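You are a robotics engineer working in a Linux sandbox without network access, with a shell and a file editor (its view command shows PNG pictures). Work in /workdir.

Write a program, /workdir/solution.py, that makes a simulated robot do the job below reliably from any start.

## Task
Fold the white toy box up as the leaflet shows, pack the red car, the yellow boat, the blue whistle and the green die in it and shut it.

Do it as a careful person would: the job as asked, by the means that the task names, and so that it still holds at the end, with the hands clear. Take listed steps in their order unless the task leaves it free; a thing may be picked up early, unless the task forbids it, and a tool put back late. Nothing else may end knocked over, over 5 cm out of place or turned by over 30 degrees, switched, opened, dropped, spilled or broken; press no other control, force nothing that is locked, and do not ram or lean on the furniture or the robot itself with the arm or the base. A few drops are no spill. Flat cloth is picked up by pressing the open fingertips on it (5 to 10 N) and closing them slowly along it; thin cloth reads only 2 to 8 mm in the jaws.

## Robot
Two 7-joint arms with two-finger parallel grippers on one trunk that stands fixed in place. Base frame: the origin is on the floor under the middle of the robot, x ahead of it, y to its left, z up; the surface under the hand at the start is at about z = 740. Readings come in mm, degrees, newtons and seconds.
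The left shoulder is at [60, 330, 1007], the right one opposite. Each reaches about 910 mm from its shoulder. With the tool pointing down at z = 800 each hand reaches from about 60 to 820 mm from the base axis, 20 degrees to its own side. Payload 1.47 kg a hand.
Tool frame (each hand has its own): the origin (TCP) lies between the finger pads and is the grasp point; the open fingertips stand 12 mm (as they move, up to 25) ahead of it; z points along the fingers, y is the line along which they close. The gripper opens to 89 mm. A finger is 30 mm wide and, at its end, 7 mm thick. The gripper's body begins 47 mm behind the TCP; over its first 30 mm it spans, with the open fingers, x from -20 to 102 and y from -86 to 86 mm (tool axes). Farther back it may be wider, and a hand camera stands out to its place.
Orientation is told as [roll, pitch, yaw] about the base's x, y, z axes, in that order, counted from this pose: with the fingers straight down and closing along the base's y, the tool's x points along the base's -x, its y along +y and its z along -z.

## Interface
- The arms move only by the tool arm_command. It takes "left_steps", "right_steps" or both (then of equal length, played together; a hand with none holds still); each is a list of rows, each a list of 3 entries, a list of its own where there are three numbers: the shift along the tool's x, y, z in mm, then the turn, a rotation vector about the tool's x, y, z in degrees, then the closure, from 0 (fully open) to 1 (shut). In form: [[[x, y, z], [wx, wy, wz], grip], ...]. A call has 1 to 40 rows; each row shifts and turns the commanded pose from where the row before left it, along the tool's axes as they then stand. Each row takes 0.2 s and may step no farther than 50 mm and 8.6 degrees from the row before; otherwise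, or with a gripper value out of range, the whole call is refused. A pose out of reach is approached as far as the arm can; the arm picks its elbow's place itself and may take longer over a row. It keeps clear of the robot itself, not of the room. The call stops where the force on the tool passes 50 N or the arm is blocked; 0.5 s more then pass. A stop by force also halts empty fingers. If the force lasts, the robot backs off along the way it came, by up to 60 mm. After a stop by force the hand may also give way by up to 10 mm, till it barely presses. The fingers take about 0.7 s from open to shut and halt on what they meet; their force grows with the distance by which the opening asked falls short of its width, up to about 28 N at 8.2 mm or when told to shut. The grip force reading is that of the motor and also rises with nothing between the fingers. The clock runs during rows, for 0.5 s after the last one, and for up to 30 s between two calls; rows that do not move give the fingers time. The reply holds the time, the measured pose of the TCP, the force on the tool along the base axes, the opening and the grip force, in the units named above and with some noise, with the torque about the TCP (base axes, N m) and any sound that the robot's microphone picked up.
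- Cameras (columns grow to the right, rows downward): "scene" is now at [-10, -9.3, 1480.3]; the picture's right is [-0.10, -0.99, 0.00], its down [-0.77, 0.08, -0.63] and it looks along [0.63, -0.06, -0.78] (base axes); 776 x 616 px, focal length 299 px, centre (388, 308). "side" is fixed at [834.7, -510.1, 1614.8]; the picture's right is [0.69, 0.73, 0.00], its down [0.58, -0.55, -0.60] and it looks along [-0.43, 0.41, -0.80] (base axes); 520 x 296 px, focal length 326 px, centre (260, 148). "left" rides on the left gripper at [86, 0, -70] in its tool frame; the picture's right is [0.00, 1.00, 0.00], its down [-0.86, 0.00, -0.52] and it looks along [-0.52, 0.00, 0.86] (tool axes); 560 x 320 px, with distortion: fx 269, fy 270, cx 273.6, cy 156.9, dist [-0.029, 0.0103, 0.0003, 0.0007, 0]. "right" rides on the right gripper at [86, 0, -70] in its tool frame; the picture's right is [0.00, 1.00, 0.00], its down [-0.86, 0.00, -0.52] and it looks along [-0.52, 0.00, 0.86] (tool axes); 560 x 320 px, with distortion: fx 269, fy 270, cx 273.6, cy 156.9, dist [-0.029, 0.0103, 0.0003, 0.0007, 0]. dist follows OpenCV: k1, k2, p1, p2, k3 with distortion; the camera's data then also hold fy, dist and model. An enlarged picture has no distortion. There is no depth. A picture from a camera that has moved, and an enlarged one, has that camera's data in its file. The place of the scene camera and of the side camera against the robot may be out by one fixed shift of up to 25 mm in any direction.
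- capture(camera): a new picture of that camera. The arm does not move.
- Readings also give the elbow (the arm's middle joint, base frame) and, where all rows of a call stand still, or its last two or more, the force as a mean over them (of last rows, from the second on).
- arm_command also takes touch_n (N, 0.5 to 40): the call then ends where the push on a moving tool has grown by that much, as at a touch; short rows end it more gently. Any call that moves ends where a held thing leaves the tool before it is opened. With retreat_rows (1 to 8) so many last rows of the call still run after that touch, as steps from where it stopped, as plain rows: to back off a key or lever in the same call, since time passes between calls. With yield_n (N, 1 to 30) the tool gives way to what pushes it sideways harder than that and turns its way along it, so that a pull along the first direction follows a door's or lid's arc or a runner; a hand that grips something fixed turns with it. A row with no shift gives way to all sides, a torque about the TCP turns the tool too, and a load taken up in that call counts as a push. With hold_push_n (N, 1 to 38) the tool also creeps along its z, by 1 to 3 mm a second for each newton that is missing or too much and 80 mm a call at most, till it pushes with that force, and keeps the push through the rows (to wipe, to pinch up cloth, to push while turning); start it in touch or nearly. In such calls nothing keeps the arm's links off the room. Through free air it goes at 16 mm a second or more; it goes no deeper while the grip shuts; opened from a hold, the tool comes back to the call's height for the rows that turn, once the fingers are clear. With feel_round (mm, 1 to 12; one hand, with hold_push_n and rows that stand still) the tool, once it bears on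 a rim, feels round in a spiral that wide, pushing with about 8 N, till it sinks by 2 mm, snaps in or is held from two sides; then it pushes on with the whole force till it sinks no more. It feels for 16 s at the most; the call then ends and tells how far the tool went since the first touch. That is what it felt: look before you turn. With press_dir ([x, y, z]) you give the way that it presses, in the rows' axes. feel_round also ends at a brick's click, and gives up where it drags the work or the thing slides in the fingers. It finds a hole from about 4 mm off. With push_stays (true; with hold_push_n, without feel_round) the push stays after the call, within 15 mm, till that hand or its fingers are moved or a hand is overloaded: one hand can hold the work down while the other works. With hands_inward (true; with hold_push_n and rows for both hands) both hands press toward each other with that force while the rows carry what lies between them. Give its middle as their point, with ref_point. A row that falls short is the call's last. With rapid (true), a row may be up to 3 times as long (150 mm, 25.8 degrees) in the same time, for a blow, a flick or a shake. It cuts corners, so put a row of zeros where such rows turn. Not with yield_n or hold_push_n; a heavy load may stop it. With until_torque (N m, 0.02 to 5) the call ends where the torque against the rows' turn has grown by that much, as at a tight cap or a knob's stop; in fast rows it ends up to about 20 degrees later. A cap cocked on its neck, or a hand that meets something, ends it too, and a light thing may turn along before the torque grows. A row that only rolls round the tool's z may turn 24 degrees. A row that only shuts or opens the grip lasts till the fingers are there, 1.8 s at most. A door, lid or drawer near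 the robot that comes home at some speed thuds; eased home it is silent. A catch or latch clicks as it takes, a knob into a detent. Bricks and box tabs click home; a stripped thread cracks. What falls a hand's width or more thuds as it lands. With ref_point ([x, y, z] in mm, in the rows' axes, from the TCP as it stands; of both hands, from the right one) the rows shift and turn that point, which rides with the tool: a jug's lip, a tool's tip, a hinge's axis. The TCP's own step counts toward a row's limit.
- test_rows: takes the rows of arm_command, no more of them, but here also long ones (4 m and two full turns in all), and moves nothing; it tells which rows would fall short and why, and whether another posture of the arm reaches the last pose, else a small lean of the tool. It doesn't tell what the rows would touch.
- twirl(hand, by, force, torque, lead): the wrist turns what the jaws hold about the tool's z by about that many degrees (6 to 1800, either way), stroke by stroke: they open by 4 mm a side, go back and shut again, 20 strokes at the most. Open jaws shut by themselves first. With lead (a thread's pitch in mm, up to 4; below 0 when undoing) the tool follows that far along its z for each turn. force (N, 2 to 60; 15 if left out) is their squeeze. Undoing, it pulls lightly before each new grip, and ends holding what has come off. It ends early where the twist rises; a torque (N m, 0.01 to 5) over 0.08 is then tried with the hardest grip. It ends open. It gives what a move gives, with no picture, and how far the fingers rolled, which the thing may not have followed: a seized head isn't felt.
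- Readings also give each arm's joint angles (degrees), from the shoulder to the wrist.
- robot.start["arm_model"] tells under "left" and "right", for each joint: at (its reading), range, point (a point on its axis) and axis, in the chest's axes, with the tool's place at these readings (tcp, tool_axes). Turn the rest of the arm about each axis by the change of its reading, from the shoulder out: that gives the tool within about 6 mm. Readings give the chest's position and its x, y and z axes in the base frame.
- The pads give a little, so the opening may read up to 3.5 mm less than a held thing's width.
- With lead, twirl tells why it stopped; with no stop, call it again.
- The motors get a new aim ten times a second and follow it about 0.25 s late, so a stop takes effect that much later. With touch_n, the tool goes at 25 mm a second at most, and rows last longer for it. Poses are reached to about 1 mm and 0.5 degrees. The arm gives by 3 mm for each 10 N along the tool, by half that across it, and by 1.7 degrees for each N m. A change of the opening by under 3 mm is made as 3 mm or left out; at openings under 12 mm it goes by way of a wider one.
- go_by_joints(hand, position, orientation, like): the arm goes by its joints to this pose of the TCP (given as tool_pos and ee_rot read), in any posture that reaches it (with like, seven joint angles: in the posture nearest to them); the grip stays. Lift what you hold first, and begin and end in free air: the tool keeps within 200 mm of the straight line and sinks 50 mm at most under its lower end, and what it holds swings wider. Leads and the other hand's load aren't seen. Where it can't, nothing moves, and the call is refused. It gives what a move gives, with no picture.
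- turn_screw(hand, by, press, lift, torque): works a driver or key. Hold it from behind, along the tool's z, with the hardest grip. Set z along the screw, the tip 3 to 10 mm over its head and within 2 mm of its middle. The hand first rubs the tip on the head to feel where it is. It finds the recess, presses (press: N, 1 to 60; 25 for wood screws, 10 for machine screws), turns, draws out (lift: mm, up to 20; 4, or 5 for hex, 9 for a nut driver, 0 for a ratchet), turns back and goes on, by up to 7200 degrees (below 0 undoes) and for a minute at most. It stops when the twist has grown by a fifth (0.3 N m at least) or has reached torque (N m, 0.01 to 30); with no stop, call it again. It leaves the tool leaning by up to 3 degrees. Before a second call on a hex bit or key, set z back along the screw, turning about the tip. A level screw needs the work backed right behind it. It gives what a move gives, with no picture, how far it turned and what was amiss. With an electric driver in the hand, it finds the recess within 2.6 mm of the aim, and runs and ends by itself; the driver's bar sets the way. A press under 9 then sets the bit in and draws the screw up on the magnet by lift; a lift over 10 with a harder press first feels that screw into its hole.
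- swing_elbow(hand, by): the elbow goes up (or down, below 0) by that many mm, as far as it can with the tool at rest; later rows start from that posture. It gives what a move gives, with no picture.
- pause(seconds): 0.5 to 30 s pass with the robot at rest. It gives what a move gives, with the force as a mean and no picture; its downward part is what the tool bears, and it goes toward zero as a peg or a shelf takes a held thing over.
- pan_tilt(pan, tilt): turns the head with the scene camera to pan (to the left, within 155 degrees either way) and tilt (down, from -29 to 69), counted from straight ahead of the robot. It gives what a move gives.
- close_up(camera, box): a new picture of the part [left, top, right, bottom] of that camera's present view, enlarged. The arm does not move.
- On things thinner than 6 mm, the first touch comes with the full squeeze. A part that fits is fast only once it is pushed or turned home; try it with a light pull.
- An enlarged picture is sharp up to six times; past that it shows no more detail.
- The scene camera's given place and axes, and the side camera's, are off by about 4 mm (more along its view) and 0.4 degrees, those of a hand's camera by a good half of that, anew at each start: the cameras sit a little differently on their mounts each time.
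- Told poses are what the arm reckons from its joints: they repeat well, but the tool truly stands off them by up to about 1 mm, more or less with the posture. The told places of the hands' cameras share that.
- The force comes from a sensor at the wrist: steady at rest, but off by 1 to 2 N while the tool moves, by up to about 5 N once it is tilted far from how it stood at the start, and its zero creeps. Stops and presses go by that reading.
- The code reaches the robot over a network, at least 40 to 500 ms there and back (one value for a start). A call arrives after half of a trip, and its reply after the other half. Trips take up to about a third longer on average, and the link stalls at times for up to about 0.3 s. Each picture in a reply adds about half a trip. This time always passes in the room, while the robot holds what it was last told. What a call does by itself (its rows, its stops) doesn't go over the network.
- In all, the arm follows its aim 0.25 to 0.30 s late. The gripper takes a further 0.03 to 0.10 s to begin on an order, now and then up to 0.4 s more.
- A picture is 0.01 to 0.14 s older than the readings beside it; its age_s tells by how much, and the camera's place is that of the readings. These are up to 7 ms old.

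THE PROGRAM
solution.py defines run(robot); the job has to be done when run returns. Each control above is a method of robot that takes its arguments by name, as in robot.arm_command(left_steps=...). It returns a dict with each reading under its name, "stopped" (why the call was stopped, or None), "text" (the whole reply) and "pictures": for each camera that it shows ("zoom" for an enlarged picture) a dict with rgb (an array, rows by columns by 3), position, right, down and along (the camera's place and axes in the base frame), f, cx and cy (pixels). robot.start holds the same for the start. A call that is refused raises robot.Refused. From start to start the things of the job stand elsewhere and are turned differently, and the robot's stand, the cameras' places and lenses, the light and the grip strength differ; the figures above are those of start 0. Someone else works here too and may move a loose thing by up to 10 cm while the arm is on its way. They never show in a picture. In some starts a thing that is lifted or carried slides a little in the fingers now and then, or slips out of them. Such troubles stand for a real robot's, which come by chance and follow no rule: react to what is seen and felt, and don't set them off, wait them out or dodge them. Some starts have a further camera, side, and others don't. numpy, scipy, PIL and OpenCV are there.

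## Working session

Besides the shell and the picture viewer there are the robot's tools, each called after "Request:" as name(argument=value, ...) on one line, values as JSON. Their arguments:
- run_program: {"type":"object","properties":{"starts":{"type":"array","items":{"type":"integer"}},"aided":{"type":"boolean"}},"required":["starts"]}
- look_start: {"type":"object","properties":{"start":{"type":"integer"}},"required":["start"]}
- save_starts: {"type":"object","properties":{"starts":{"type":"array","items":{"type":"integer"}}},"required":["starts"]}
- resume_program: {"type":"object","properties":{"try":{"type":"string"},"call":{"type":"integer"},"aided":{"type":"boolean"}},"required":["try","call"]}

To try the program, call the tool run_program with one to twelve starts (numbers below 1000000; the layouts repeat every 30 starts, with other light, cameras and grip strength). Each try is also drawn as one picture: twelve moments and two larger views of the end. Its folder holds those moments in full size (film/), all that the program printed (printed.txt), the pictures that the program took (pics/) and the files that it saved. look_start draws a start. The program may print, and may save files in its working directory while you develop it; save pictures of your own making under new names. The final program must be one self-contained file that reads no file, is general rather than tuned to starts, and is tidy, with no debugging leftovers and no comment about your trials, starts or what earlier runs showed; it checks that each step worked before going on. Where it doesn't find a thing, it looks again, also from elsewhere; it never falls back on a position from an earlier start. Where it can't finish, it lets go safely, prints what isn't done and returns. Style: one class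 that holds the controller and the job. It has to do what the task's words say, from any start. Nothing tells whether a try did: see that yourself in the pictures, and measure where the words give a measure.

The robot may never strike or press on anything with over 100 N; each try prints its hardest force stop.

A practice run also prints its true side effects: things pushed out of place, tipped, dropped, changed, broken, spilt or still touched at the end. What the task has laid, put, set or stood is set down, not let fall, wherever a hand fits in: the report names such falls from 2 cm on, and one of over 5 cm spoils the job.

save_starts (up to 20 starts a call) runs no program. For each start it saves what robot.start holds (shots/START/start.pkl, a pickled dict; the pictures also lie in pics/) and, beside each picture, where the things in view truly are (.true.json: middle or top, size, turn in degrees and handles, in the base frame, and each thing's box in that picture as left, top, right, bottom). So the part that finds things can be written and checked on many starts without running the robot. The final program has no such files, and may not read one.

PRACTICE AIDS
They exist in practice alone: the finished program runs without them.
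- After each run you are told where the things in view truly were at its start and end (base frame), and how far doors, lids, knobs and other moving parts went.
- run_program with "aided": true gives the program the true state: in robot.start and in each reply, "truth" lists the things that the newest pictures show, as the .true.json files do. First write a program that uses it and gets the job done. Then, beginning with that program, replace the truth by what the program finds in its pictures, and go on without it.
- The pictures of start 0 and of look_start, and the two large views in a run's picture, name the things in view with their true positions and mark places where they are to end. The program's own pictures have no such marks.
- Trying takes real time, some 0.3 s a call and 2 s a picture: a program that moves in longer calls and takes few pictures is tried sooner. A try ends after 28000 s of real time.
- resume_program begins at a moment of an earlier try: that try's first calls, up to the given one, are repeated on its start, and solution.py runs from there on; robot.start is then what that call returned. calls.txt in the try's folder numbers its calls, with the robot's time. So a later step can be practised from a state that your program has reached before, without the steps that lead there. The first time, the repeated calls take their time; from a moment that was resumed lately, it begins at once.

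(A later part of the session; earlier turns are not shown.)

Request:
run_program(starts=[103,59,57,56,50,52,58,94,107,99,105,96], aided=true)

```text
start 103: the program ran to its end; ended at 2892 s after 1440 calls; force stops 0; side effects: toy die was dropped, not set down; green die was let fall 6 cm into its place; picture: runs/082_start103/film.png
truly, at the start (base frame, mm): white toy box middle [416.0, -34.0, 741.0], turned -160.0 degrees; red car middle [420.0, 374.0, 749.0], turned -160.0 degrees; white toy box inside top [416.0, -35.0, 742.0], turned -160.0 degrees; yellow boat middle [664.0, -239.0, 750.0], turned -44.0 degrees; blue whistle middle [324.0, -376.0, 748.0], turned -75.0 degrees; green die middle [499.0, 242.0, 750.0], turned -19.0 degrees; white toy box right lid wing middle [387.0, -254.0, 741.0], turned to 0.0 degrees (shut 90.0, open 0.0); white toy box lid middle [482.0, -215.0, 741.0], turned to 0.0 degrees (shut 90.0, open 0.0); white toy box right back ear middle [345.0, -164.0, 741.0], turned to 0.0 degrees (shut 90.0, open 0.0); white toy box back wall middle [450.0, -127.0, 741.0], turned to -0.0 degrees (shut 90.0, open 0.0); white toy box lid flap middle [513.0, -300.0, 741.0], turned to 0.0 degrees (shut 90.0, open 0.0); white toy box left lid wing middle [580.0, -183.0, 741.0], turned to 0.0 degrees (shut 90.0, open 0.0); white toy box right side middle [311.0, -73.0, 741.0], turned to -0.0 degrees (shut 90.0, open 0.0); white toy box left back ear middle [554.0, -88.0, 741.0], turned to 0.0 degrees (shut 90.0, open 0.0); white toy box left front ear middle [487.0, 97.0, 741.0], turned to -0.0 degrees (shut 90.0, open 0.0); white toy box inner wall middle [363.0, 111.0, 741.0], turned to -0.0 degrees (shut 90.0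, open 0.0)
truly, at the end (base frame, mm): white toy box middle [376.0, 35.0, 741.0], turned 180.0 degrees; red car middle [434.0, 63.0, 751.0], turned 180.0 degrees; white toy box inside top [376.0, 34.0, 742.0], turned 180.0 degrees; yellow boat middle [432.0, 30.0, 752.0], turned 179.0 degrees; blue whistle middle [531.0, 256.0, 752.0], turned -91.0 degrees; green die middle [415.0, 89.0, 752.0], turned 98.0 degrees; white toy box lid flap middle [375.0, -230.0, 763.0], turned to 79.2 degrees (shut 90.0, open 0.0); white toy box left lid wing middle [458.0, -162.0, 761.0], turned to 88.9 degrees (shut 90.0, open 0.0); white toy box wall top middle [376.0, 105.0, 793.0], turned to 91.6 degrees (shut 90.0, open 0.0); white toy box right lid wing middle [293.0, -161.0, 761.0], turned to 90.1 degrees (shut 90.0, open 0.0); white toy box lid middle [375.0, -158.0, 741.0], turned to -1.2 degrees (shut 90.0, open 0.0); white toy box front wall middle [376.0, 107.0, 767.0], turned to 89.5 degrees (shut 90.0, open 0.0); white toy box left front ear middle [433.0, 105.0, 767.0], turned to 89.6 degrees (shut 90.0, open 0.0); white toy box inner wall middle [376.0, 102.0, 767.0], turned to 87.6 degrees (shut 90.0, open 0.0); white toy box right front ear middle [320.0, 105.0, 766.0], turned to 89.6 degrees (shut 90.0, open 0.0); white axle pin middle [401.0, -540.0, 759.0], turned 180.0 degrees
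truly, parts that move: white toy box right lid wing turns from 90 (shut) to 0 (open) degrees: 0 at the start, 0 to 154 on the way, 90.1 at the end; white toy box lid turns from 90 (shut) to 0 (open) degrees: 0 at the start, -2.2 to 1.5 on the way, -1.2 at the end; white toy box right back ear turns from 90 (shut) to 0 (open) degrees: 0 at the start, -27.7 to 151.9 on the way, 73.4 at the end; white toy box back wall turns from 90 (shut) to 0 (open) degrees: -0 at the start, -1.3 to 89.3 on the way, 0.9 at the end; white toy box lid flap turns from 90 (shut) to 0 (open) degrees: 0 at the start, 0 to 136.5 on the way, 79.2 at the end; white toy box left lid wing turns from 90 (shut) to 0 (open) degrees: 0 at the start, 0 to 152.8 on the way, 88.9 at the end; white toy box right side turns from 90 (shut) to 0 (open) degrees: -0 at the start, -0 to 150 on the way, 91.4 at the end; white toy box left back ear turns from 90 (shut) to 0 (open) degrees: 0 at the start, -19.7 to 152.3 on the way, 73.2 at the end
1439 2891s pause L[0 1 0] R[0 0 1]    
ANGLES Rs=91.4 Ls=89.5 fw=89.5 top=91.6 in=87.6 bw=0.9 lid=-1.2 flap=79.2 Lw=88.9 Rw=90.1 Lfe=89.6 Rfe=89.6 Lbe=73.2 Rbe=73.4

start 59: the program ran to its end; ended at 1037 s after 455 calls; force stops 0; side effects: toy car was dropped, not set down; red car was let fall 17 cm into its place; picture: runs/082_start59/film.png
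truly, at the start (base frame, mm): white toy box middle [649.0, 136.0, 741.0], turned -8.0 degrees; red car middle [787.0, 464.0, 749.0], turned 5.0 degrees; white toy box inside top [649.0, 137.0, 742.0], turned -8.0 degrees; yellow boat middle [525.0, -97.0, 750.0], turned 0.0 degrees; blue whistle middle [630.0, -98.0, 748.0], turned -130.0 degrees; green die middle [650.0, 569.0, 750.0], turned -118.0 degrees; white toy box left lid wing middle [573.0, 344.0, 741.0], turned to 0.0 degrees (shut 90.0, open 0.0); white toy box left back ear middle [551.0, 247.0, 741.0], turned to 0.0 degrees (shut 90.0, open 0.0); white toy box lid middle [674.0, 327.0, 741.0], turned to 0.0 degrees (shut 90.0, open 0.0); white toy box lid flap middle [686.0, 416.0, 741.0], turned to 0.0 degrees (shut 90.0, open 0.0); white toy box back wall middle [661.0, 233.0, 741.0], turned to -0.0 degrees (shut 90.0, open 0.0); white toy box left side middle [537.0, 150.0, 741.0], turned to -0.0 degrees (shut 90.0, open 0.0); white toy box left front ear middle [525.0, 52.0, 741.0], turned to -0.0 degrees (shut 90.0, open 0.0); white toy box right lid wing middle [776.0, 317.0, 741.0], turned to 0.0 degrees (shut 90.0, open 0.0); white toy box inner wall middle [628.0, -18.0, 741.0], turned to -0.0 degrees (shut 90.0, open 0.0); white toy box right back ear middle [772.0, 218.0, 741.0], turned to 0.0 degrees (shut 90.0, open 0.0)
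truly, at the end (base frame, mm): white toy box middle [564.0, -69.0, 779.0], turned 0.0 degrees; red car middle [565.0, 78.0, 752.0], turned 10.0 degrees; white toy box inside top [564.0, -68.0, 780.0], turned 0.0 degrees; yellow boat middle [739.0, -255.0, 750.0], turned 3.0 degrees; blue whistle middle [671.0, -306.0, 748.0], turned -127.0 degrees; green die middle [650.0, 569.0, 750.0], turned -118.0 degrees; white toy box left front ear middle [507.0, -114.0, 838.0], turned to 89.6 degrees (shut 90.0, open 0.0); white toy box wall top middle [563.0, -101.0, 861.0], turned to 88.4 degrees (shut 90.0, open 0.0); white toy box front wall middle [563.0, -116.0, 840.0], turned to 89.5 degrees (shut 90.0, open 0.0); white toy box inner wall middle [563.0, -112.0, 838.0], turned to 90.8 degrees (shut 90.0, open 0.0); white toy box lid flap middle [564.0, 185.0, 763.0], turned to 80.5 degrees (shut 90.0, open 0.0); white toy box left lid wing middle [482.0, 116.0, 761.0], turned to 91.0 degrees (shut 90.0, open 0.0); white toy box right front ear middle [620.0, -115.0, 839.0], turned to 89.6 degrees (shut 90.0, open 0.0); white toy box left side middle [478.0, -55.0, 801.0], turned to 90.2 degrees (shut 90.0, open 0.0); yellow felt plug middle [522.0, -495.0, 753.0], turned -90.0 degrees; white axle pin middle [603.0, -440.0, 759.0], turned 0.0 degrees
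truly, parts that move: white toy box left lid wing turns from 90 (shut) to 0 (open) degrees: 0 at the start, -0.6 to 153.9 on the way, 91 at the end; white toy box left back ear turns from 90 (shut) to 0 (open) degrees: 0 at the start, -22.9 to 154.9 on the way, 88.6 at the end; white toy box lid turns from 90 (shut) to 0 (open) degrees: 0 at the start, -0.7 to 1.2 on the way, -0.7 at the end; white toy box lid flap turns from 90 (shut) to 0 (open) degrees: 0 at the start, 0 to 137.2 on the way, 80.5 at the end; white toy box back wall turns from 90 (shut) to 0 (open) degrees: -0 at the start, -1.1 to 90.1 on the way, 32.7 at the end; white toy box left side turns from 90 (shut) to 0 (open) degrees: -0 at the start, -0 to 147.3 on the way, 90.2 at the end; white toy box left front ear turns from 90 (shut) to 0 (open) degrees: -0 at the start, -23 to 153.8 on the way, 89.6 at the end; white toy box right lid wing turns from 90 (shut) to 0 (open) degrees: 0 at the start, 0 to 155.5 on the way, 92 at the end
454 1037s pause L[0 0 1] R[1 0 0]    
ANGLES Rs=89.1 Ls=90.2 fw=89.5 top=88.4 in=90.8 bw=32.7 lid=-0.7 flap=80.5 Lw=91.0 Rw=92.0 Lfe=89.6 Rfe=89.6 Lbe=88.6 Rbe=86.0

start 57: the program ran to its end; ended at 1283 s after 721 calls; force stops 1, the hardest at 50 N; side effects: none; picture: runs/082_start57/film.png
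truly, at the start (base frame, mm): white toy box middle [448.0, -2.0, 741.0], turned 174.0 degrees; red car middle [491.0, 279.0, 749.0], turned -136.0 degrees; white toy box inside top [448.0, -4.0, 742.0], turned 174.0 degrees; yellow boat middle [426.0, -280.0, 752.0], turned -92.0 degrees; blue whistle middle [544.0, -370.0, 748.0], turned 147.0 degrees; green die middle [624.0, 361.0, 750.0], turned 69.0 degrees; white toy box left front ear middle [570.0, 84.0, 741.0], turned to -0.0 degrees (shut 90.0, open 0.0); white toy box inner wall middle [464.0, 151.0, 741.0], turned to -0.0 degrees (shut 90.0, open 0.0); white toy box wall top middle [462.0, 123.0, 741.0], turned to -0.0 degrees (shut 90.0, open 0.0); white toy box front wall middle [459.0, 95.0, 741.0], turned to -0.0 degrees (shut 90.0, open 0.0); white toy box lid middle [428.0, -194.0, 741.0], turned to -0.0 degrees (shut 90.0, open 0.0); white toy box lid flap middle [419.0, -284.0, 741.0], turned to -0.0 degrees (shut 90.0, open 0.0); white toy box right lid wing middle [326.0, -187.0, 741.0], turned to 0.0 degrees (shut 90.0, open 0.0); white toy box back wall middle [438.0, -100.0, 741.0], turned to -0.0 degrees (shut 90.0, open 0.0); white toy box left side middle [560.0, -14.0, 741.0], turned to -0.0 degrees (shut 90.0, open 0.0); white toy box left lid wing middle [530.0, -208.0, 741.0], turned to 0.0 degrees (shut 90.0, open 0.0)
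truly, at the end (base frame, mm): white toy box middle [476.0, 59.0, 741.0], turned 179.0 degrees; red car middle [498.0, 90.0, 751.0], turned 180.0 degrees; white toy box inside top [476.0, 57.0, 742.0], turned 179.0 degrees; yellow boat middle [444.0, 42.0, 750.0], turned 95.0 degrees; blue whistle middle [512.0, 36.0, 750.0], turned 77.0 degrees; green die middle [436.0, 95.0, 752.0], turned 89.0 degrees; white toy box wall top middle [477.0, 129.0, 793.0], turned to 91.2 degrees (shut 90.0, open 0.0); white toy box right front ear middle [421.0, 129.0, 766.0], turned to 89.6 degrees (shut 90.0, open 0.0); white toy box front wall middle [477.0, 131.0, 767.0], turned to 89.5 degrees (shut 90.0, open 0.0); white toy box lid flap middle [477.0, 122.0, 771.0], turned to 87.6 degrees (shut 90.0, open 0.0); white toy box inner wall middle [477.0, 126.0, 767.0], turned to 88.0 degrees (shut 90.0, open 0.0); white toy box left front ear middle [534.0, 127.0, 767.0], turned to 89.6 degrees (shut 90.0, open 0.0); white axle pin middle [453.0, -540.0, 759.0], turned 0.0 degrees; white toy box lid middle [476.0, 53.0, 793.0], turned to 92.3 degrees (shut 90.0, open 0.0); white axle pin middle [501.0, -540.0, 759.0], turned 180.0 degrees; white toy box right lid wing middle [394.0, 58.0, 773.0], turned to 92.5 degrees (shut 90.0, open 0.0)
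truly, parts that move: white toy box left front ear turns from 90 (shut) to 0 (open) degrees: -0 at the start, -13.4 to 153.9 on the way, 89.6 at the end; white toy box inner wall turns from 90 (shut) to 0 (open) degrees: -0 at the start, -0 to 131.3 on the way, 88 at the end; white toy box wall top turns from 90 (shut) to 0 (open) degrees: -0 at the start, -0.1 to 93.4 on the way, 91.2 at the end; white toy box front wall turns from 90 (shut) to 0 (open) degrees: -0 at the start, -0.1 to 91.1 on the way, 89.5 at the end; white toy box lid turns from 90 (shut) to 0 (open) degrees: -0 at the start, -0.9 to 92.7 on the way, 92.3 at the end; white toy box lid flap turns from 90 (shut) to 0 (open) degrees: -0 at the start, -0 to 140.9 on the way, 87.6 at the end; white toy box right lid wing turns from 90 (shut) to 0 (open) degrees: 0 at the start, 0 to 156.2 on the way, 92.5 at the end; white toy box back wall turns from 90 (shut) to 0 (open) degrees: -0 at the start, -1.8 to 90.5 on the way, 87.7 at the end
720 1282s pause L[-1  0  0] R[ 0  0 -1]    
ANGLES Rs=91.1 Ls=89.4 fw=89.5 top=91.2 in=88.0 bw=87.7 lid=92.3 flap=87.6 Lw=92.4 Rw=92.5 Lfe=89.6 Rfe=89.6 Lbe=89.6 Rbe=89.8

start 56: the program ran to its end; ended at 2282 s after 827 calls; force stops 0; side effects: toy die was dropped, not set down; green die was let fall 8 cm into its place; picture: runs/082_start56/film.png
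truly, at the start (base frame, mm): white toy box middle [577.0, 49.0, 741.0], turned -170.0 degrees; red car middle [716.0, 233.0, 749.0], turned -152.0 degrees; white toy box inside top [577.0, 48.0, 742.0], turned -170.0 degrees; yellow boat middle [633.0, -352.0, 750.0], turned 64.0 degrees; blue whistle middle [545.0, -344.0, 748.0], turned 34.0 degrees; green die middle [591.0, 383.0, 750.0], turned 125.0 degrees; white toy box right front ear middle [450.0, 127.0, 741.0], turned to -0.0 degrees (shut 90.0, open 0.0); white toy box inner wall middle [551.0, 201.0, 741.0], turned to -0.0 degrees (shut 90.0, open 0.0); white toy box wall top middle [555.0, 174.0, 741.0], turned to -0.0 degrees (shut 90.0, open 0.0); white toy box right lid wing middle [509.0, -162.0, 741.0], turned to 0.0 degrees (shut 90.0, open 0.0); white toy box right back ear middle [484.0, -66.0, 741.0], turned to 0.0 degrees (shut 90.0, open 0.0); white toy box front wall middle [560.0, 146.0, 741.0], turned to -0.0 degrees (shut 90.0, open 0.0); white toy box lid middle [610.0, -141.0, 741.0], turned to 0.0 degrees (shut 90.0, open 0.0); white toy box right side middle [467.0, 30.0, 741.0], turned to -0.0 degrees (shut 90.0, open 0.0); white toy box back wall middle [594.0, -48.0, 741.0], turned to -0.0 degrees (shut 90.0, open 0.0); white toy box lid flap middle [625.0, -230.0, 741.0], turned to 0.0 degrees (shut 90.0, open 0.0)
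truly, at the end (base frame, mm): white toy box middle [490.0, 173.0, 741.0], turned -175.0 degrees; red car middle [510.0, 215.0, 751.0], turned -171.0 degrees; white toy box inside top [490.0, 172.0, 742.0], turned -175.0 degrees; yellow boat middle [477.0, 137.0, 754.0], turned 98.0 degrees; blue whistle middle [517.0, 161.0, 754.0], turned 91.0 degrees; green die middle [459.0, 220.0, 752.0], turned -83.0 degrees; white toy box wall top middle [484.0, 243.0, 793.0], turned to 87.3 degrees (shut 90.0, open 0.0); white toy box lid flap middle [488.0, 200.0, 795.0], turned to 82.1 degrees (shut 90.0, open 0.0); white toy box right front ear middle [427.0, 238.0, 767.0], turned to 89.6 degrees (shut 90.0, open 0.0); white toy box front wall middle [484.0, 245.0, 767.0], turned to 89.5 degrees (shut 90.0, open 0.0); white toy box inner wall middle [484.0, 240.0, 768.0], turned to 91.9 degrees (shut 90.0, open 0.0); white toy box right side middle [404.0, 166.0, 767.0], turned to 88.9 degrees (shut 90.0, open 0.0); white toy box left front ear middle [541.0, 248.0, 767.0], turned to 89.6 degrees (shut 90.0, open 0.0); white toy box right lid wing middle [418.0, 129.0, 778.0], turned to 111.4 degrees (shut 90.0, open 0.0); white toy box lid middle [494.0, 126.0, 794.0], turned to 123.8 degrees (shut 90.0, open 0.0); white toy box right back ear middle [411.0, 125.0, 767.0], turned to 172.0 degrees (shut 90.0, open 0.0)
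truly, parts that move: white toy box right front ear turns from 90 (shut) to 0 (open) degrees: -0 at the start, -25.1 to 152.7 on the way, 89.6 at the end; white toy box inner wall turns from 90 (shut) to 0 (open) degrees: -0 at the start, -1 to 130 on the way, 91.9 at the end; white toy box wall top turns from 90 (shut) to 0 (open) degrees: -0 at the start, -0 to 90 on the way, 87.3 at the end; white toy box right lid wing turns from 90 (shut) to 0 (open) degrees: 0 at the start, 0 to 155 on the way, 111.4 at the end; white toy box right back ear turns from 90 (shut) to 0 (open) degrees: 0 at the start, -25 to 172 on the way, 172 at the end; white toy box front wall turns from 90 (shut) to 0 (open) degrees: -0 at the start, -0.1 to 91 on the way, 89.5 at the end; white toy box lid turns from 90 (shut) to 0 (open) degrees: 0 at the start, -2.3 to 125.3 on the way, 123.8 at the end; white toy box right side turns from 90 (shut) to 0 (open) degrees: -0 at the start, -0 to 148 on the way, 88.9 at the end
826 2282s pause L[1 0 0] R[-1  0  0]    
ANGLES Rs=88.9 Ls=88.9 fw=89.5 top=87.3 in=91.9 bw=38.5 lid=123.8 flap=82.1 Lw=111.4 Rw=111.4 Lfe=89.6 Rfe=89.6 Lbe=172.0 Rbe=172.0

start 50: the program ran to its end; ended at 1320 s after 683 calls; force stops 0; side effects: none; picture: runs/082_start50/film.png
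truly, at the start (base frame, mm): white toy box middle [554.0, 177.0, 741.0], turned -176.0 degrees; red car middle [576.0, 502.0, 749.0], turned 50.0 degrees; white toy box inside top [554.0, 176.0, 742.0], turned -176.0 degrees; yellow boat middle [411.0, -199.0, 750.0], turned -131.0 degrees; blue whistle middle [406.0, 45.0, 748.0], turned -101.0 degrees; green die middle [425.0, 359.0, 750.0], turned 1.0 degrees; white toy box right lid wing middle [464.0, -25.0, 741.0], turned to 0.0 degrees (shut 90.0, open 0.0); white toy box right back ear middle [448.0, 73.0, 741.0], turned to 0.0 degrees (shut 90.0, open 0.0); white toy box lid middle [566.0, -15.0, 741.0], turned to 0.0 degrees (shut 90.0, open 0.0); white toy box back wall middle [560.0, 79.0, 741.0], turned to -0.0 degrees (shut 90.0, open 0.0); white toy box lid flap middle [571.0, -105.0, 741.0], turned to 0.0 degrees (shut 90.0, open 0.0); white toy box right side middle [442.0, 170.0, 741.0], turned to -0.0 degrees (shut 90.0, open 0.0); white toy box left lid wing middle [668.0, -12.0, 741.0], turned to 0.0 degrees (shut 90.0, open 0.0); white toy box left back ear middle [671.0, 87.0, 741.0], turned to 0.0 degrees (shut 90.0, open 0.0); white toy box inner wall middle [544.0, 331.0, 741.0], turned to -0.0 degrees (shut 90.0, open 0.0); white toy box right front ear middle [436.0, 269.0, 741.0], turned to -0.0 degrees (shut 90.0, open 0.0)
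truly, at the end (base frame, mm): white toy box middle [521.0, 164.0, 755.0], turned 170.0 degrees; red car middle [550.0, 210.0, 762.0], turned -10.0 degrees; white toy box inside top [521.0, 162.0, 756.0], turned 170.0 degrees; yellow boat middle [496.0, 206.0, 771.0], turned -100.0 degrees; blue whistle middle [460.0, 145.0, 753.0], turned -58.0 degrees; green die middle [435.0, 512.0, 750.0], turned 0.0 degrees; white toy box right front ear middle [482.0, 241.0, 789.0], turned to 89.6 degrees (shut 90.0, open 0.0); white toy box right side middle [442.0, 177.0, 795.0], turned to 90.7 degrees (shut 90.0, open 0.0); white toy box wall top middle [541.0, 231.0, 806.0], turned to 87.9 degrees (shut 90.0, open 0.0); white toy box front wall middle [538.0, 234.0, 781.0], turned to 89.5 degrees (shut 90.0, open 0.0); white toy box inner wall middle [537.0, 229.0, 781.0], turned to 91.2 degrees (shut 90.0, open 0.0); white toy box lid flap middle [491.0, -83.0, 837.0], turned to 79.7 degrees (shut 90.0, open 0.0); white toy box right back ear middle [457.0, 103.0, 789.0], turned to 87.8 degrees (shut 90.0, open 0.0); white toy box left front ear middle [593.0, 222.0, 771.0], turned to 89.6 degrees (shut 90.0, open 0.0); white axle pin middle [503.0, -490.0, 759.0], turned 0.0 degrees; white axle pin middle [551.0, -490.0, 759.0], turned 180.0 degrees
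truly, parts that move: white toy box right lid wing turns from 90 (shut) to 0 (open) degrees: 0 at the start, 0 to 153.8 on the way, 90.9 at the end; white toy box right back ear turns from 90 (shut) to 0 (open) degrees: 0 at the start, -24.7 to 154 on the way, 87.8 at the end; white toy box lid turns from 90 (shut) to 0 (open) degrees: 0 at the start, -2.8 to 3.4 on the way, -2.2 at the end; white toy box back wall turns from 90 (shut) to 0 (open) degrees: -0 at the start, -1 to 88 on the way, 20.4 at the end; white toy box lid flap turns from 90 (shut) to 0 (open) degrees: 0 at the start, 0 to 136.1 on the way, 79.7 at the end; white toy box right side turns from 90 (shut) to 0 (open) degrees: -0 at the start, -0.1 to 147.9 on the way, 90.7 at the end; white toy box left lid wing turns from 90 (shut) to 0 (open) degrees: 0 at the start, 0 to 154.8 on the way, 91.3 at the end; white toy box left back ear turns from 90 (shut) to 0 (open) degrees: 0 at the start, -18 to 152.6 on the way, 89.3 at the end
682 1320s pause L[-1  0  0] R[0 1 0]    
ANGLES Rs=90.7 Ls=89.3 fw=89.5 top=87.9 in=91.2 bw=20.4 lid=-2.2 flap=79.7 Lw=91.3 Rw=90.9 Lfe=89.6 Rfe=89.6 Lbe=89.3 Rbe=87.8

start 52: the program ran to its end; ended at 1332 s after 700 calls; force stops 0; side effects: toy car was dropped, not set down; red car was let fall 7 cm into its place; picture: runs/082_start52/film.png
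truly, at the start (base frame, mm): white toy box middle [657.0, 67.0, 741.0], turned 167.0 degrees; red car middle [811.0, 360.0, 749.0], turned 179.0 degrees; white toy box inside top [657.0, 66.0, 742.0], turned 167.0 degrees; yellow boat middle [714.0, -277.0, 750.0], turned 85.0 degrees; blue whistle middle [515.0, -297.0, 748.0], turned 156.0 degrees; green die middle [457.0, 309.0, 750.0], turned 108.0 degrees; white toy box right front ear middle [571.0, 189.0, 741.0], turned to -0.0 degrees (shut 90.0, open 0.0); white toy box right lid wing middle [514.0, -101.0, 741.0], turned to 0.0 degrees (shut 90.0, open 0.0); white toy box right side middle [548.0, 92.0, 741.0], turned to -0.0 degrees (shut 90.0, open 0.0); white toy box lid flap middle [594.0, -209.0, 741.0], turned to 0.0 degrees (shut 90.0, open 0.0); white toy box lid middle [614.0, -120.0, 741.0], turned to 0.0 degrees (shut 90.0, open 0.0); white toy box right back ear middle [527.0, -3.0, 741.0], turned to 0.0 degrees (shut 90.0, open 0.0); white toy box front wall middle [679.0, 163.0, 741.0], turned to -0.0 degrees (shut 90.0, open 0.0); white toy box wall top middle [686.0, 191.0, 741.0], turned to -0.0 degrees (shut 90.0, open 0.0); white toy box inner wall middle [692.0, 218.0, 741.0], turned to -0.0 degrees (shut 90.0, open 0.0); white toy box back wall middle [635.0, -28.0, 741.0], turned to -0.0 degrees (shut 90.0, open 0.0)
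truly, at the end (base frame, mm): white toy box middle [509.0, 59.0, 741.0], turned -180.0 degrees; red car middle [550.0, 77.0, 751.0], turned 165.0 degrees; white toy box inside top [509.0, 58.0, 742.0], turned -180.0 degrees; yellow boat middle [477.0, 37.0, 752.0], turned 88.0 degrees; blue whistle middle [546.0, 39.0, 750.0], turned 94.0 degrees; green die middle [468.0, 100.0, 752.0], turned -180.0 degrees; white toy box wall top middle [509.0, 129.0, 793.0], turned to 89.2 degrees (shut 90.0, open 0.0); white toy box right front ear middle [453.0, 129.0, 766.0], turned to 89.6 degrees (shut 90.0, open 0.0); white toy box front wall middle [509.0, 131.0, 767.0], turned to 89.5 degrees (shut 90.0, open 0.0); white toy box lid flap middle [509.0, 123.0, 772.0], turned to 88.0 degrees (shut 90.0, open 0.0); white toy box inner wall middle [509.0, 126.0, 767.0], turned to 90.0 degrees (shut 90.0, open 0.0); white toy box left front ear middle [566.0, 129.0, 767.0], turned to 89.6 degrees (shut 90.0, open 0.0); white toy box right lid wing middle [427.0, 57.0, 774.0], turned to 92.0 degrees (shut 90.0, open 0.0); white toy box right side middle [424.0, 59.0, 767.0], turned to 91.4 degrees (shut 90.0, open 0.0); white toy box lid middle [509.0, 53.0, 794.0], turned to 91.8 degrees (shut 90.0, open 0.0); white axle pin middle [553.0, -540.0, 759.0], turned 0.0 degrees
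truly, parts that move: white toy box right front ear turns from 90 (shut) to 0 (open) degrees: -0 at the start, -25.4 to 152.2 on the way, 89.6 at the end; white toy box right lid wing turns from 90 (shut) to 0 (open) degrees: 0 at the start, -0.2 to 155.6 on the way, 92 at the end; white toy box right side turns from 90 (shut) to 0 (open) degrees: -0 at the start, -0 to 148.1 on the way, 91.4 at the end; white toy box lid flap turns from 90 (shut) to 0 (open) degrees: 0 at the start, 0 to 138.7 on the way, 88 at the end; white toy box lid turns from 90 (shut) to 0 (open) degrees: 0 at the start, -1.4 to 92.3 on the way, 91.8 at the end; white toy box right back ear turns from 90 (shut) to 0 (open) degrees: 0 at the start, -25.4 to 150.4 on the way, 89.6 at the end; white toy box front wall turns from 90 (shut) to 0 (open) degrees: -0 at the start, -0.1 to 91 on the way, 89.5 at the end; white toy box wall top turns from 90 (shut) to 0 (open) degrees: -0 at the start, -3 to 90.6 on the way, 89.2 at the end
699 1332s pause L[0 0 0] R[0 0 0]    
ANGLES Rs=91.4 Ls=90.0 fw=89.5 top=89.2 in=90.0 bw=87.7 lid=91.8 flap=88.0 Lw=90.5 Rw=92.0 Lfe=89.6 Rfe=89.6 Lbe=89.5 Rbe=89.6

start 58: the program ran to its end; ended at 1199 s after 587 calls; force stops 0; side effects: none; picture: runs/082_start58/film.png
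truly, at the start (base frame, mm): white toy box middle [621.0, -51.0, 741.0], turned 9.0 degrees; red car middle [615.0, 415.0, 749.0], turned -52.0 degrees; white toy box inside top [621.0, -50.0, 742.0], turned 9.0 degrees; yellow boat middle [594.0, -433.0, 750.0], turned -98.0 degrees; blue whistle middle [498.0, -260.0, 748.0], turned -49.0 degrees; green die middle [690.0, 338.0, 750.0], turned -22.0 degrees; white toy box lid flap middle [578.0, 228.0, 741.0], turned to 0.0 degrees (shut 90.0, open 0.0); white toy box left front ear middle [526.0, -166.0, 741.0], turned to -0.0 degrees (shut 90.0, open 0.0); white toy box left lid wing middle [490.0, 127.0, 741.0], turned to 0.0 degrees (shut 90.0, open 0.0); white toy box left side middle [510.0, -68.0, 741.0], turned to -0.0 degrees (shut 90.0, open 0.0); white toy box lid middle [592.0, 139.0, 741.0], turned to 0.0 degrees (shut 90.0, open 0.0); white toy box left back ear middle [496.0, 28.0, 741.0], turned to 0.0 degrees (shut 90.0, open 0.0); white toy box front wall middle [636.0, -148.0, 741.0], turned to -0.0 degrees (shut 90.0, open 0.0); white toy box wall top middle [640.0, -176.0, 741.0], turned to -0.0 degrees (shut 90.0, open 0.0); white toy box inner wall middle [645.0, -204.0, 741.0], turned to -0.0 degrees (shut 90.0, open 0.0); white toy box right lid wing middle [693.0, 158.0, 741.0], turned to 0.0 degrees (shut 90.0, open 0.0)
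truly, at the end (base frame, mm): white toy box middle [518.0, -57.0, 741.0], turned 0.0 degrees; white toy box inside top [518.0, -56.0, 742.0], turned 0.0 degrees; yellow boat middle [488.0, -31.0, 752.0], turned 92.0 degrees; blue whistle middle [555.0, -20.0, 750.0], turned 71.0 degrees; green die middle [477.0, -98.0, 752.0], turned -1.0 degrees; white toy box wall top middle [518.0, -128.0, 793.0], turned to 88.4 degrees (shut 90.0, open 0.0); white toy box left front ear middle [462.0, -128.0, 767.0], turned to 89.6 degrees (shut 90.0, open 0.0); white toy box front wall middle [518.0, -130.0, 767.0], turned to 89.5 degrees (shut 90.0, open 0.0); white toy box lid flap middle [518.0, -121.0, 772.0], turned to 88.0 degrees (shut 90.0, open 0.0); white toy box inner wall middle [518.0, -125.0, 768.0], turned to 90.8 degrees (shut 90.0, open 0.0); white toy box left lid wing middle [436.0, -56.0, 774.0], turned to 91.8 degrees (shut 90.0, open 0.0); white toy box right front ear middle [575.0, -127.0, 767.0], turned to 89.6 degrees (shut 90.0, open 0.0); white toy box left side middle [432.0, -58.0, 767.0], turned to 90.2 degrees (shut 90.0, open 0.0); white toy box lid middle [518.0, -52.0, 794.0], turned to 91.8 degrees (shut 90.0, open 0.0); white axle pin middle [503.0, -590.0, 759.0], turned 0.0 degrees; white toy box left back ear middle [460.0, 12.0, 767.0], turned to 89.5 degrees (shut 90.0, open 0.0)
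truly, parts that move: white toy box lid flap turns from 90 (shut) to 0 (open) degrees: 0 at the start, 0 to 138.5 on the way, 88 at the end; white toy box left front ear turns from 90 (shut) to 0 (open) degrees: -0 at the start, -23.9 to 150.2 on the way, 89.6 at the end; white toy box left lid wing turns from 90 (shut) to 0 (open) degrees: 0 at the start, 0 to 155.1 on the way, 91.8 at the end; white toy box left side turns from 90 (shut) to 0 (open) degrees: -0 at the start, -0 to 147.6 on the way, 90.2 at the end; white toy box lid turns from 90 (shut) to 0 (open) degrees: 0 at the start, -0.8 to 92.3 on the way, 91.8 at the end; white toy box left back ear turns from 90 (shut) to 0 (open) degrees: 0 at the start, -23.8 to 151.4 on the way, 89.5 at the end; white toy box front wall turns from 90 (shut) to 0 (open) degrees: -0 at the start, -0.1 to 91 on the way, 89.5 at the end; white toy box wall top turns from 90 (shut) to 0 (open) degrees: -0 at the start, -2.9 to 89.5 on the way, 88.4 at the end
586 1199s pause L[0 0 0] R[ 1  0 -1]    
ANGLES Rs=89.4 Ls=90.2 fw=89.5 top=88.4 in=90.8 bw=87.7 lid=91.8 flap=88.0 Lw=91.8 Rw=91.1 Lfe=89.6 Rfe=89.6 Lbe=89.5 Rbe=89.5

start 94: the program ran to its end; ended at 962 s after 446 calls; force stops 0; side effects: toy car was dropped, not set down; red car was let fall 13 cm into its place; picture: runs/082_start94/film.png
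truly, at the start (base frame, mm): white toy box middle [528.0, -16.0, 741.0], turned -5.0 degrees; red car middle [402.0, 342.0, 749.0], turned -80.0 degrees; white toy box inside top [528.0, -15.0, 742.0], turned -5.0 degrees; yellow boat middle [594.0, -256.0, 750.0], turned -21.0 degrees; blue whistle middle [733.0, -248.0, 748.0], turned 135.0 degrees; green die middle [527.0, 325.0, 750.0], turned -95.0 degrees; white toy box left lid wing middle [443.0, 189.0, 741.0], turned to 0.0 degrees (shut 90.0, open 0.0); white toy box left back ear middle [425.0, 91.0, 741.0], turned to 0.0 degrees (shut 90.0, open 0.0); white toy box lid middle [545.0, 176.0, 741.0], turned to 0.0 degrees (shut 90.0, open 0.0); white toy box left front ear middle [407.0, -104.0, 741.0], turned to -0.0 degrees (shut 90.0, open 0.0); white toy box inner wall middle [513.0, -170.0, 741.0], turned to -0.0 degrees (shut 90.0, open 0.0); white toy box back wall middle [536.0, 82.0, 741.0], turned to -0.0 degrees (shut 90.0, open 0.0); white toy box wall top middle [516.0, -142.0, 741.0], turned to -0.0 degrees (shut 90.0, open 0.0); white toy box lid flap middle [553.0, 266.0, 741.0], turned to 0.0 degrees (shut 90.0, open 0.0); white toy box front wall middle [519.0, -114.0, 741.0], turned to -0.0 degrees (shut 90.0, open 0.0); white toy box left side middle [416.0, -6.0, 741.0], turned to -0.0 degrees (shut 90.0, open 0.0)
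truly, at the end (base frame, mm): white toy box middle [485.0, -70.0, 779.0], turned 0.0 degrees; red car middle [487.0, 22.0, 752.0], turned 46.0 degrees; white toy box inside top [485.0, -69.0, 779.0], turned 0.0 degrees; yellow boat middle [630.0, -292.0, 750.0], turned -20.0 degrees; blue whistle middle [733.0, -248.0, 748.0], turned 135.0 degrees; green die middle [535.0, 381.0, 750.0], turned -90.0 degrees; white toy box left front ear middle [428.0, -116.0, 837.0], turned to 89.6 degrees (shut 90.0, open 0.0); white toy box wall top middle [485.0, -103.0, 860.0], turned to 90.7 degrees (shut 90.0, open 0.0); white toy box front wall middle [485.0, -118.0, 839.0], turned to 89.5 degrees (shut 90.0, open 0.0); white toy box inner wall middle [485.0, -114.0, 836.0], turned to 88.5 degrees (shut 90.0, open 0.0); white toy box lid flap middle [485.0, 184.0, 763.0], turned to 79.6 degrees (shut 90.0, open 0.0); white toy box right front ear middle [542.0, -116.0, 838.0], turned to 89.6 degrees (shut 90.0, open 0.0); white toy box left lid wing middle [402.0, 116.0, 761.0], turned to 90.7 degrees (shut 90.0, open 0.0); white axle pin middle [503.0, -490.0, 759.0], turned 0.0 degrees; white toy box left side middle [399.0, -56.0, 801.0], turned to 90.0 degrees (shut 90.0, open 0.0); white axle pin middle [551.0, -490.0, 759.0], turned 180.0 degrees
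truly, parts that move: white toy box left lid wing turns from 90 (shut) to 0 (open) degrees: 0 at the start, 0 to 153.2 on the way, 90.7 at the end; white toy box left back ear turns from 90 (shut) to 0 (open) degrees: 0 at the start, -22.9 to 151.6 on the way, 86.6 at the end; white toy box lid turns from 90 (shut) to 0 (open) degrees: 0 at the start, -0.6 to 2.4 on the way, -0.6 at the end; white toy box left front ear turns from 90 (shut) to 0 (open) degrees: -0 at the start, -22.9 to 153 on the way, 89.6 at the end; white toy box inner wall turns from 90 (shut) to 0 (open) degrees: -0 at the start, -0 to 134 on the way, 88.5 at the end; white toy box back wall turns from 90 (shut) to 0 (open) degrees: -0 at the start, -2.1 to 88.8 on the way, 32 at the end; white toy box wall top turns from 90 (shut) to 0 (open) degrees: -0 at the start, -3 to 92.5 on the way, 90.7 at the end; white toy box lid flap turns from 90 (shut) to 0 (open) degrees: 0 at the start, 0 to 135.4 on the way, 79.6 at the end
445 962s pause L[0 0 0] R[1 0 0]    
ANGLES Rs=89.3 Ls=90.0 fw=89.5 top=90.7 in=88.5 bw=32.0 lid=-0.6 flap=79.6 Lw=90.7 Rw=90.4 Lfe=89.6 Rfe=89.6 Lbe=86.6 Rbe=86.2

start 107: the program ran to its end; ended at 1532 s after 867 calls; force stops 0; side effects: none; picture: runs/082_start107/film.png
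truly, at the start (base frame, mm): white toy box middle [554.0, -29.0, 741.0], turned 10.0 degrees; red car middle [594.0, 323.0, 749.0], turned 152.0 degrees; white toy box inside top [554.0, -28.0, 742.0], turned 10.0 degrees; yellow boat middle [559.0, -297.0, 750.0], turned -81.0 degrees; blue whistle middle [484.0, -306.0, 748.0], turned 146.0 degrees; green die middle [680.0, 380.0, 750.0], turned -37.0 degrees; white toy box left front ear middle [462.0, -146.0, 741.0], turned to -0.0 degrees (shut 90.0, open 0.0); white toy box left side middle [444.0, -49.0, 741.0], turned to 0.0 degrees (shut 90.0, open 0.0); white toy box left lid wing middle [419.0, 146.0, 741.0], turned to 0.0 degrees (shut 90.0, open 0.0); white toy box wall top middle [577.0, -153.0, 741.0], turned to -0.0 degrees (shut 90.0, open 0.0); white toy box front wall middle [572.0, -125.0, 741.0], turned to -0.0 degrees (shut 90.0, open 0.0); white toy box inner wall middle [582.0, -181.0, 741.0], turned to -0.0 degrees (shut 90.0, open 0.0); white toy box lid flap middle [504.0, 250.0, 741.0], turned to 0.0 degrees (shut 90.0, open 0.0); white toy box lid middle [520.0, 161.0, 741.0], turned to 0.0 degrees (shut 90.0, open 0.0); white toy box left back ear middle [427.0, 47.0, 741.0], turned to 0.0 degrees (shut 90.0, open 0.0); white toy box back wall middle [537.0, 68.0, 741.0], turned to -0.0 degrees (shut 90.0, open 0.0)
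truly, at the end (base frame, mm): white toy box middle [516.0, -33.0, 741.0], turned 0.0 degrees; red car middle [534.0, -68.0, 751.0], turned 180.0 degrees; white toy box inside top [516.0, -32.0, 742.0], turned 0.0 degrees; yellow boat middle [485.0, -10.0, 752.0], turned -87.0 degrees; blue whistle middle [550.0, -1.0, 750.0], turned 87.0 degrees; green die middle [466.0, -88.0, 752.0], turned 0.0 degrees; white toy box lid flap middle [518.0, 228.0, 783.0], turned to 81.4 degrees (shut 90.0, open 0.0); white toy box left lid wing middle [436.0, 161.0, 775.0], turned to 90.9 degrees (shut 90.0, open 0.0); white toy box wall top middle [516.0, -103.0, 793.0], turned to 91.6 degrees (shut 90.0, open 0.0); white toy box lid middle [518.0, 159.0, 754.0], turned to -1.8 degrees (shut 90.0, open 0.0); white toy box left front ear middle [460.0, -103.0, 766.0], turned to 89.6 degrees (shut 90.0, open 0.0); white toy box front wall middle [516.0, -105.0, 767.0], turned to 89.5 degrees (shut 90.0, open 0.0); white toy box inner wall middle [516.0, -100.0, 767.0], turned to 87.6 degrees (shut 90.0, open 0.0); white toy box right lid wing middle [600.0, 160.0, 775.0], turned to 90.6 degrees (shut 90.0, open 0.0); white toy box right front ear middle [573.0, -103.0, 767.0], turned to 89.6 degrees (shut 90.0, open 0.0); white toy box left back ear middle [459.0, 38.0, 766.0], turned to 87.7 degrees (shut 90.0, open 0.0)
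truly, parts that move: white toy box left front ear turns from 90 (shut) to 0 (open) degrees: -0 at the start, -27.7 to 152.6 on the way, 89.6 at the end; white toy box left side turns from 90 (shut) to 0 (open) degrees: 0 at the start, -0.2 to 149.4 on the way, 91.4 at the end; white toy box left lid wing turns from 90 (shut) to 0 (open) degrees: 0 at the start, -0.2 to 154.4 on the way, 90.9 at the end; white toy box wall top turns from 90 (shut) to 0 (open) degrees: -0 at the start, -0 to 93.1 on the way, 91.6 at the end; white toy box front wall turns from 90 (shut) to 0 (open) degrees: -0 at the start, -0.1 to 91.5 on the way, 89.5 at the end; white toy box inner wall turns from 90 (shut) to 0 (open) degrees: -0 at the start, -0 to 128.6 on the way, 87.6 at the end; white toy box lid flap turns from 90 (shut) to 0 (open) degrees: 0 at the start, 0 to 138.3 on the way, 81.4 at the end; white toy box lid turns from 90 (shut) to 0 (open) degrees: 0 at the start, -1.9 to 0.6 on the way, -1.8 at the end
866 1532s pause L[-1  0  0] R[-1  0  0]    
ANGLES Rs=89.5 Ls=91.4 fw=89.5 top=91.6 in=87.6 bw=7.4 lid=-1.8 flap=81.4 Lw=90.9 Rw=90.6 Lfe=89.6 Rfe=89.6 Lbe=87.7 Rbe=89.4

start 99: the program ran to its end; ended at 1972 s after 903 calls; force stops 0; side effects: none; picture: runs/082_start99/film.png
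truly, at the start (base frame, mm): white toy box middle [499.0, 52.0, 741.0], turned 6.0 degrees; red car middle [674.0, 319.0, 749.0], turned 123.0 degrees; white toy box inside top [499.0, 54.0, 742.0], turned 6.0 degrees; yellow boat middle [725.0, -340.0, 750.0], turned 122.0 degrees; blue whistle middle [470.0, -367.0, 748.0], turned -24.0 degrees; green die middle [690.0, 408.0, 750.0], turned -21.0 degrees; white toy box inner wall middle [514.0, -101.0, 741.0], turned to -0.0 degrees (shut 90.0, open 0.0); white toy box left front ear middle [397.0, -57.0, 741.0], turned to -0.0 degrees (shut 90.0, open 0.0); white toy box wall top middle [511.0, -73.0, 741.0], turned to -0.0 degrees (shut 90.0, open 0.0); white toy box left back ear middle [378.0, 138.0, 741.0], turned to 0.0 degrees (shut 90.0, open 0.0); white toy box left lid wing middle [377.0, 237.0, 741.0], turned to 0.0 degrees (shut 90.0, open 0.0); white toy box front wall middle [509.0, -45.0, 741.0], turned to -0.0 degrees (shut 90.0, open 0.0); white toy box back wall middle [489.0, 150.0, 741.0], turned to -0.0 degrees (shut 90.0, open 0.0); white toy box lid middle [479.0, 244.0, 741.0], turned to 0.0 degrees (shut 90.0, open 0.0); white toy box left side middle [387.0, 41.0, 741.0], turned to 0.0 degrees (shut 90.0, open 0.0); white toy box lid flap middle [470.0, 334.0, 741.0], turned to 0.0 degrees (shut 90.0, open 0.0)
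truly, at the end (base frame, mm): white toy box middle [458.0, -52.0, 741.0], turned -1.0 degrees; red car middle [474.0, -83.0, 754.0], turned 180.0 degrees; white toy box inside top [458.0, -51.0, 742.0], turned -1.0 degrees; yellow boat middle [428.0, -31.0, 750.0], turned -94.0 degrees; blue whistle middle [488.0, -23.0, 750.0], turned 104.0 degrees; green die middle [416.0, -82.0, 752.0], turned -179.0 degrees; white toy box lid flap middle [462.0, 208.0, 786.0], turned to 81.5 degrees (shut 90.0, open 0.0); white toy box left lid wing middle [379.0, 142.0, 776.0], turned to 91.1 degrees (shut 90.0, open 0.0); white toy box wall top middle [457.0, -122.0, 793.0], turned to 87.5 degrees (shut 90.0, open 0.0); white toy box lid middle [461.0, 139.0, 756.0], turned to -0.6 degrees (shut 90.0, open 0.0); white toy box left front ear middle [400.0, -121.0, 766.0], turned to 89.6 degrees (shut 90.0, open 0.0); white toy box front wall middle [457.0, -125.0, 767.0], turned to 89.5 degrees (shut 90.0, open 0.0); white toy box inner wall middle [457.0, -119.0, 768.0], turned to 91.7 degrees (shut 90.0, open 0.0); white toy box right lid wing middle [543.0, 139.0, 776.0], turned to 90.8 degrees (shut 90.0, open 0.0); white toy box right front ear middle [514.0, -123.0, 767.0], turned to 89.6 degrees (shut 90.0, open 0.0); white toy box left side middle [372.0, -51.0, 767.0], turned to 91.0 degrees (shut 90.0, open 0.0)
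truly, parts that move: white toy box inner wall turns from 90 (shut) to 0 (open) degrees: -0 at the start, -0 to 132.1 on the way, 91.7 at the end; white toy box left front ear turns from 90 (shut) to 0 (open) degrees: -0 at the start, -19.8 to 153.4 on the way, 89.6 at the end; white toy box wall top turns from 90 (shut) to 0 (open) degrees: -0 at the start, -0.5 to 89.8 on the way, 87.5 at the end; white toy box left back ear turns from 90 (shut) to 0 (open) degrees: 0 at the start, -19.8 to 150.8 on the way, 87.3 at the end; white toy box left lid wing turns from 90 (shut) to 0 (open) degrees: 0 at the start, -0.1 to 154 on the way, 91.1 at the end; white toy box front wall turns from 90 (shut) to 0 (open) degrees: -0 at the start, -0.1 to 91.4 on the way, 89.5 at the end; white toy box back wall turns from 90 (shut) to 0 (open) degrees: -0 at the start, -1.1 to 90.3 on the way, 7.4 at the end; white toy box lid turns from 90 (shut) to 0 (open) degrees: 0 at the start, -1.5 to 1 on the way, -0.6 at the end
902 1971s pause L[-1  0  2] R[ 0  0 -1]    
ANGLES Rs=89.9 Ls=91.0 fw=89.5 top=87.5 in=91.7 bw=7.4 lid=-0.6 flap=81.5 Lw=91.1 Rw=90.8 Lfe=89.6 Rfe=89.6 Lbe=87.3 Rbe=89.0

start 105: the program ran to its end; ended at 1318 s after 580 calls; force stops 0; side effects: none; picture: runs/082_start105/film.png
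truly, at the start (base frame, mm): white toy box middle [661.0, 71.0, 741.0], turned 161.0 degrees; red car middle [638.0, 365.0, 749.0], turned -111.0 degrees; white toy box inside top [661.0, 70.0, 742.0], turned 161.0 degrees; yellow boat middle [506.0, -19.0, 751.0], turned 30.0 degrees; blue whistle middle [591.0, -335.0, 748.0], turned 161.0 degrees; green die middle [556.0, 454.0, 750.0], turned -153.0 degrees; white toy box right lid wing middle [502.0, -82.0, 741.0], turned to 0.0 degrees (shut 90.0, open 0.0); white toy box right back ear middle [524.0, 14.0, 741.0], turned to -0.0 degrees (shut 90.0, open 0.0); white toy box right front ear middle [587.0, 201.0, 741.0], turned to -0.0 degrees (shut 90.0, open 0.0); white toy box lid middle [600.0, -111.0, 741.0], turned to 0.0 degrees (shut 90.0, open 0.0); white toy box lid flap middle [571.0, -197.0, 741.0], turned to 0.0 degrees (shut 90.0, open 0.0); white toy box right side middle [555.0, 107.0, 741.0], turned to -0.0 degrees (shut 90.0, open 0.0); white toy box back wall middle [630.0, -22.0, 741.0], turned to 0.0 degrees (shut 90.0, open 0.0); white toy box front wall middle [692.0, 165.0, 741.0], turned to -0.0 degrees (shut 90.0, open 0.0)
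truly, at the end (base frame, mm): white toy box middle [568.0, 59.0, 741.0], turned -179.0 degrees; red car middle [589.0, 92.0, 751.0], turned 0.0 degrees; white toy box inside top [568.0, 58.0, 742.0], turned -179.0 degrees; yellow boat middle [536.0, 17.0, 754.0], turned -89.0 degrees; blue whistle middle [601.0, 37.0, 750.0], turned 85.0 degrees; green die middle [526.0, 94.0, 752.0], turned 180.0 degrees; white toy box right front ear middle [510.0, 128.0, 767.0], turned to 89.6 degrees (shut 90.0, open 0.0); white toy box wall top middle [567.0, 129.0, 793.0], turned to 89.2 degrees (shut 90.0, open 0.0); white toy box front wall middle [567.0, 131.0, 767.0], turned to 89.5 degrees (shut 90.0, open 0.0); white toy box lid flap middle [567.0, 123.0, 772.0], turned to 88.0 degrees (shut 90.0, open 0.0); white toy box inner wall middle [567.0, 126.0, 767.0], turned to 90.0 degrees (shut 90.0, open 0.0); white toy box right lid wing middle [486.0, 56.0, 774.0], turned to 92.2 degrees (shut 90.0, open 0.0); white toy box right side middle [482.0, 58.0, 767.0], turned to 89.9 degrees (shut 90.0, open 0.0); white axle pin middle [603.0, -490.0, 759.0], turned 0.0 degrees; yellow felt plug middle [522.0, -545.0, 753.0], turned -90.0 degrees; white toy box lid middle [568.0, 53.0, 794.0], turned to 91.8 degrees (shut 90.0, open 0.0)
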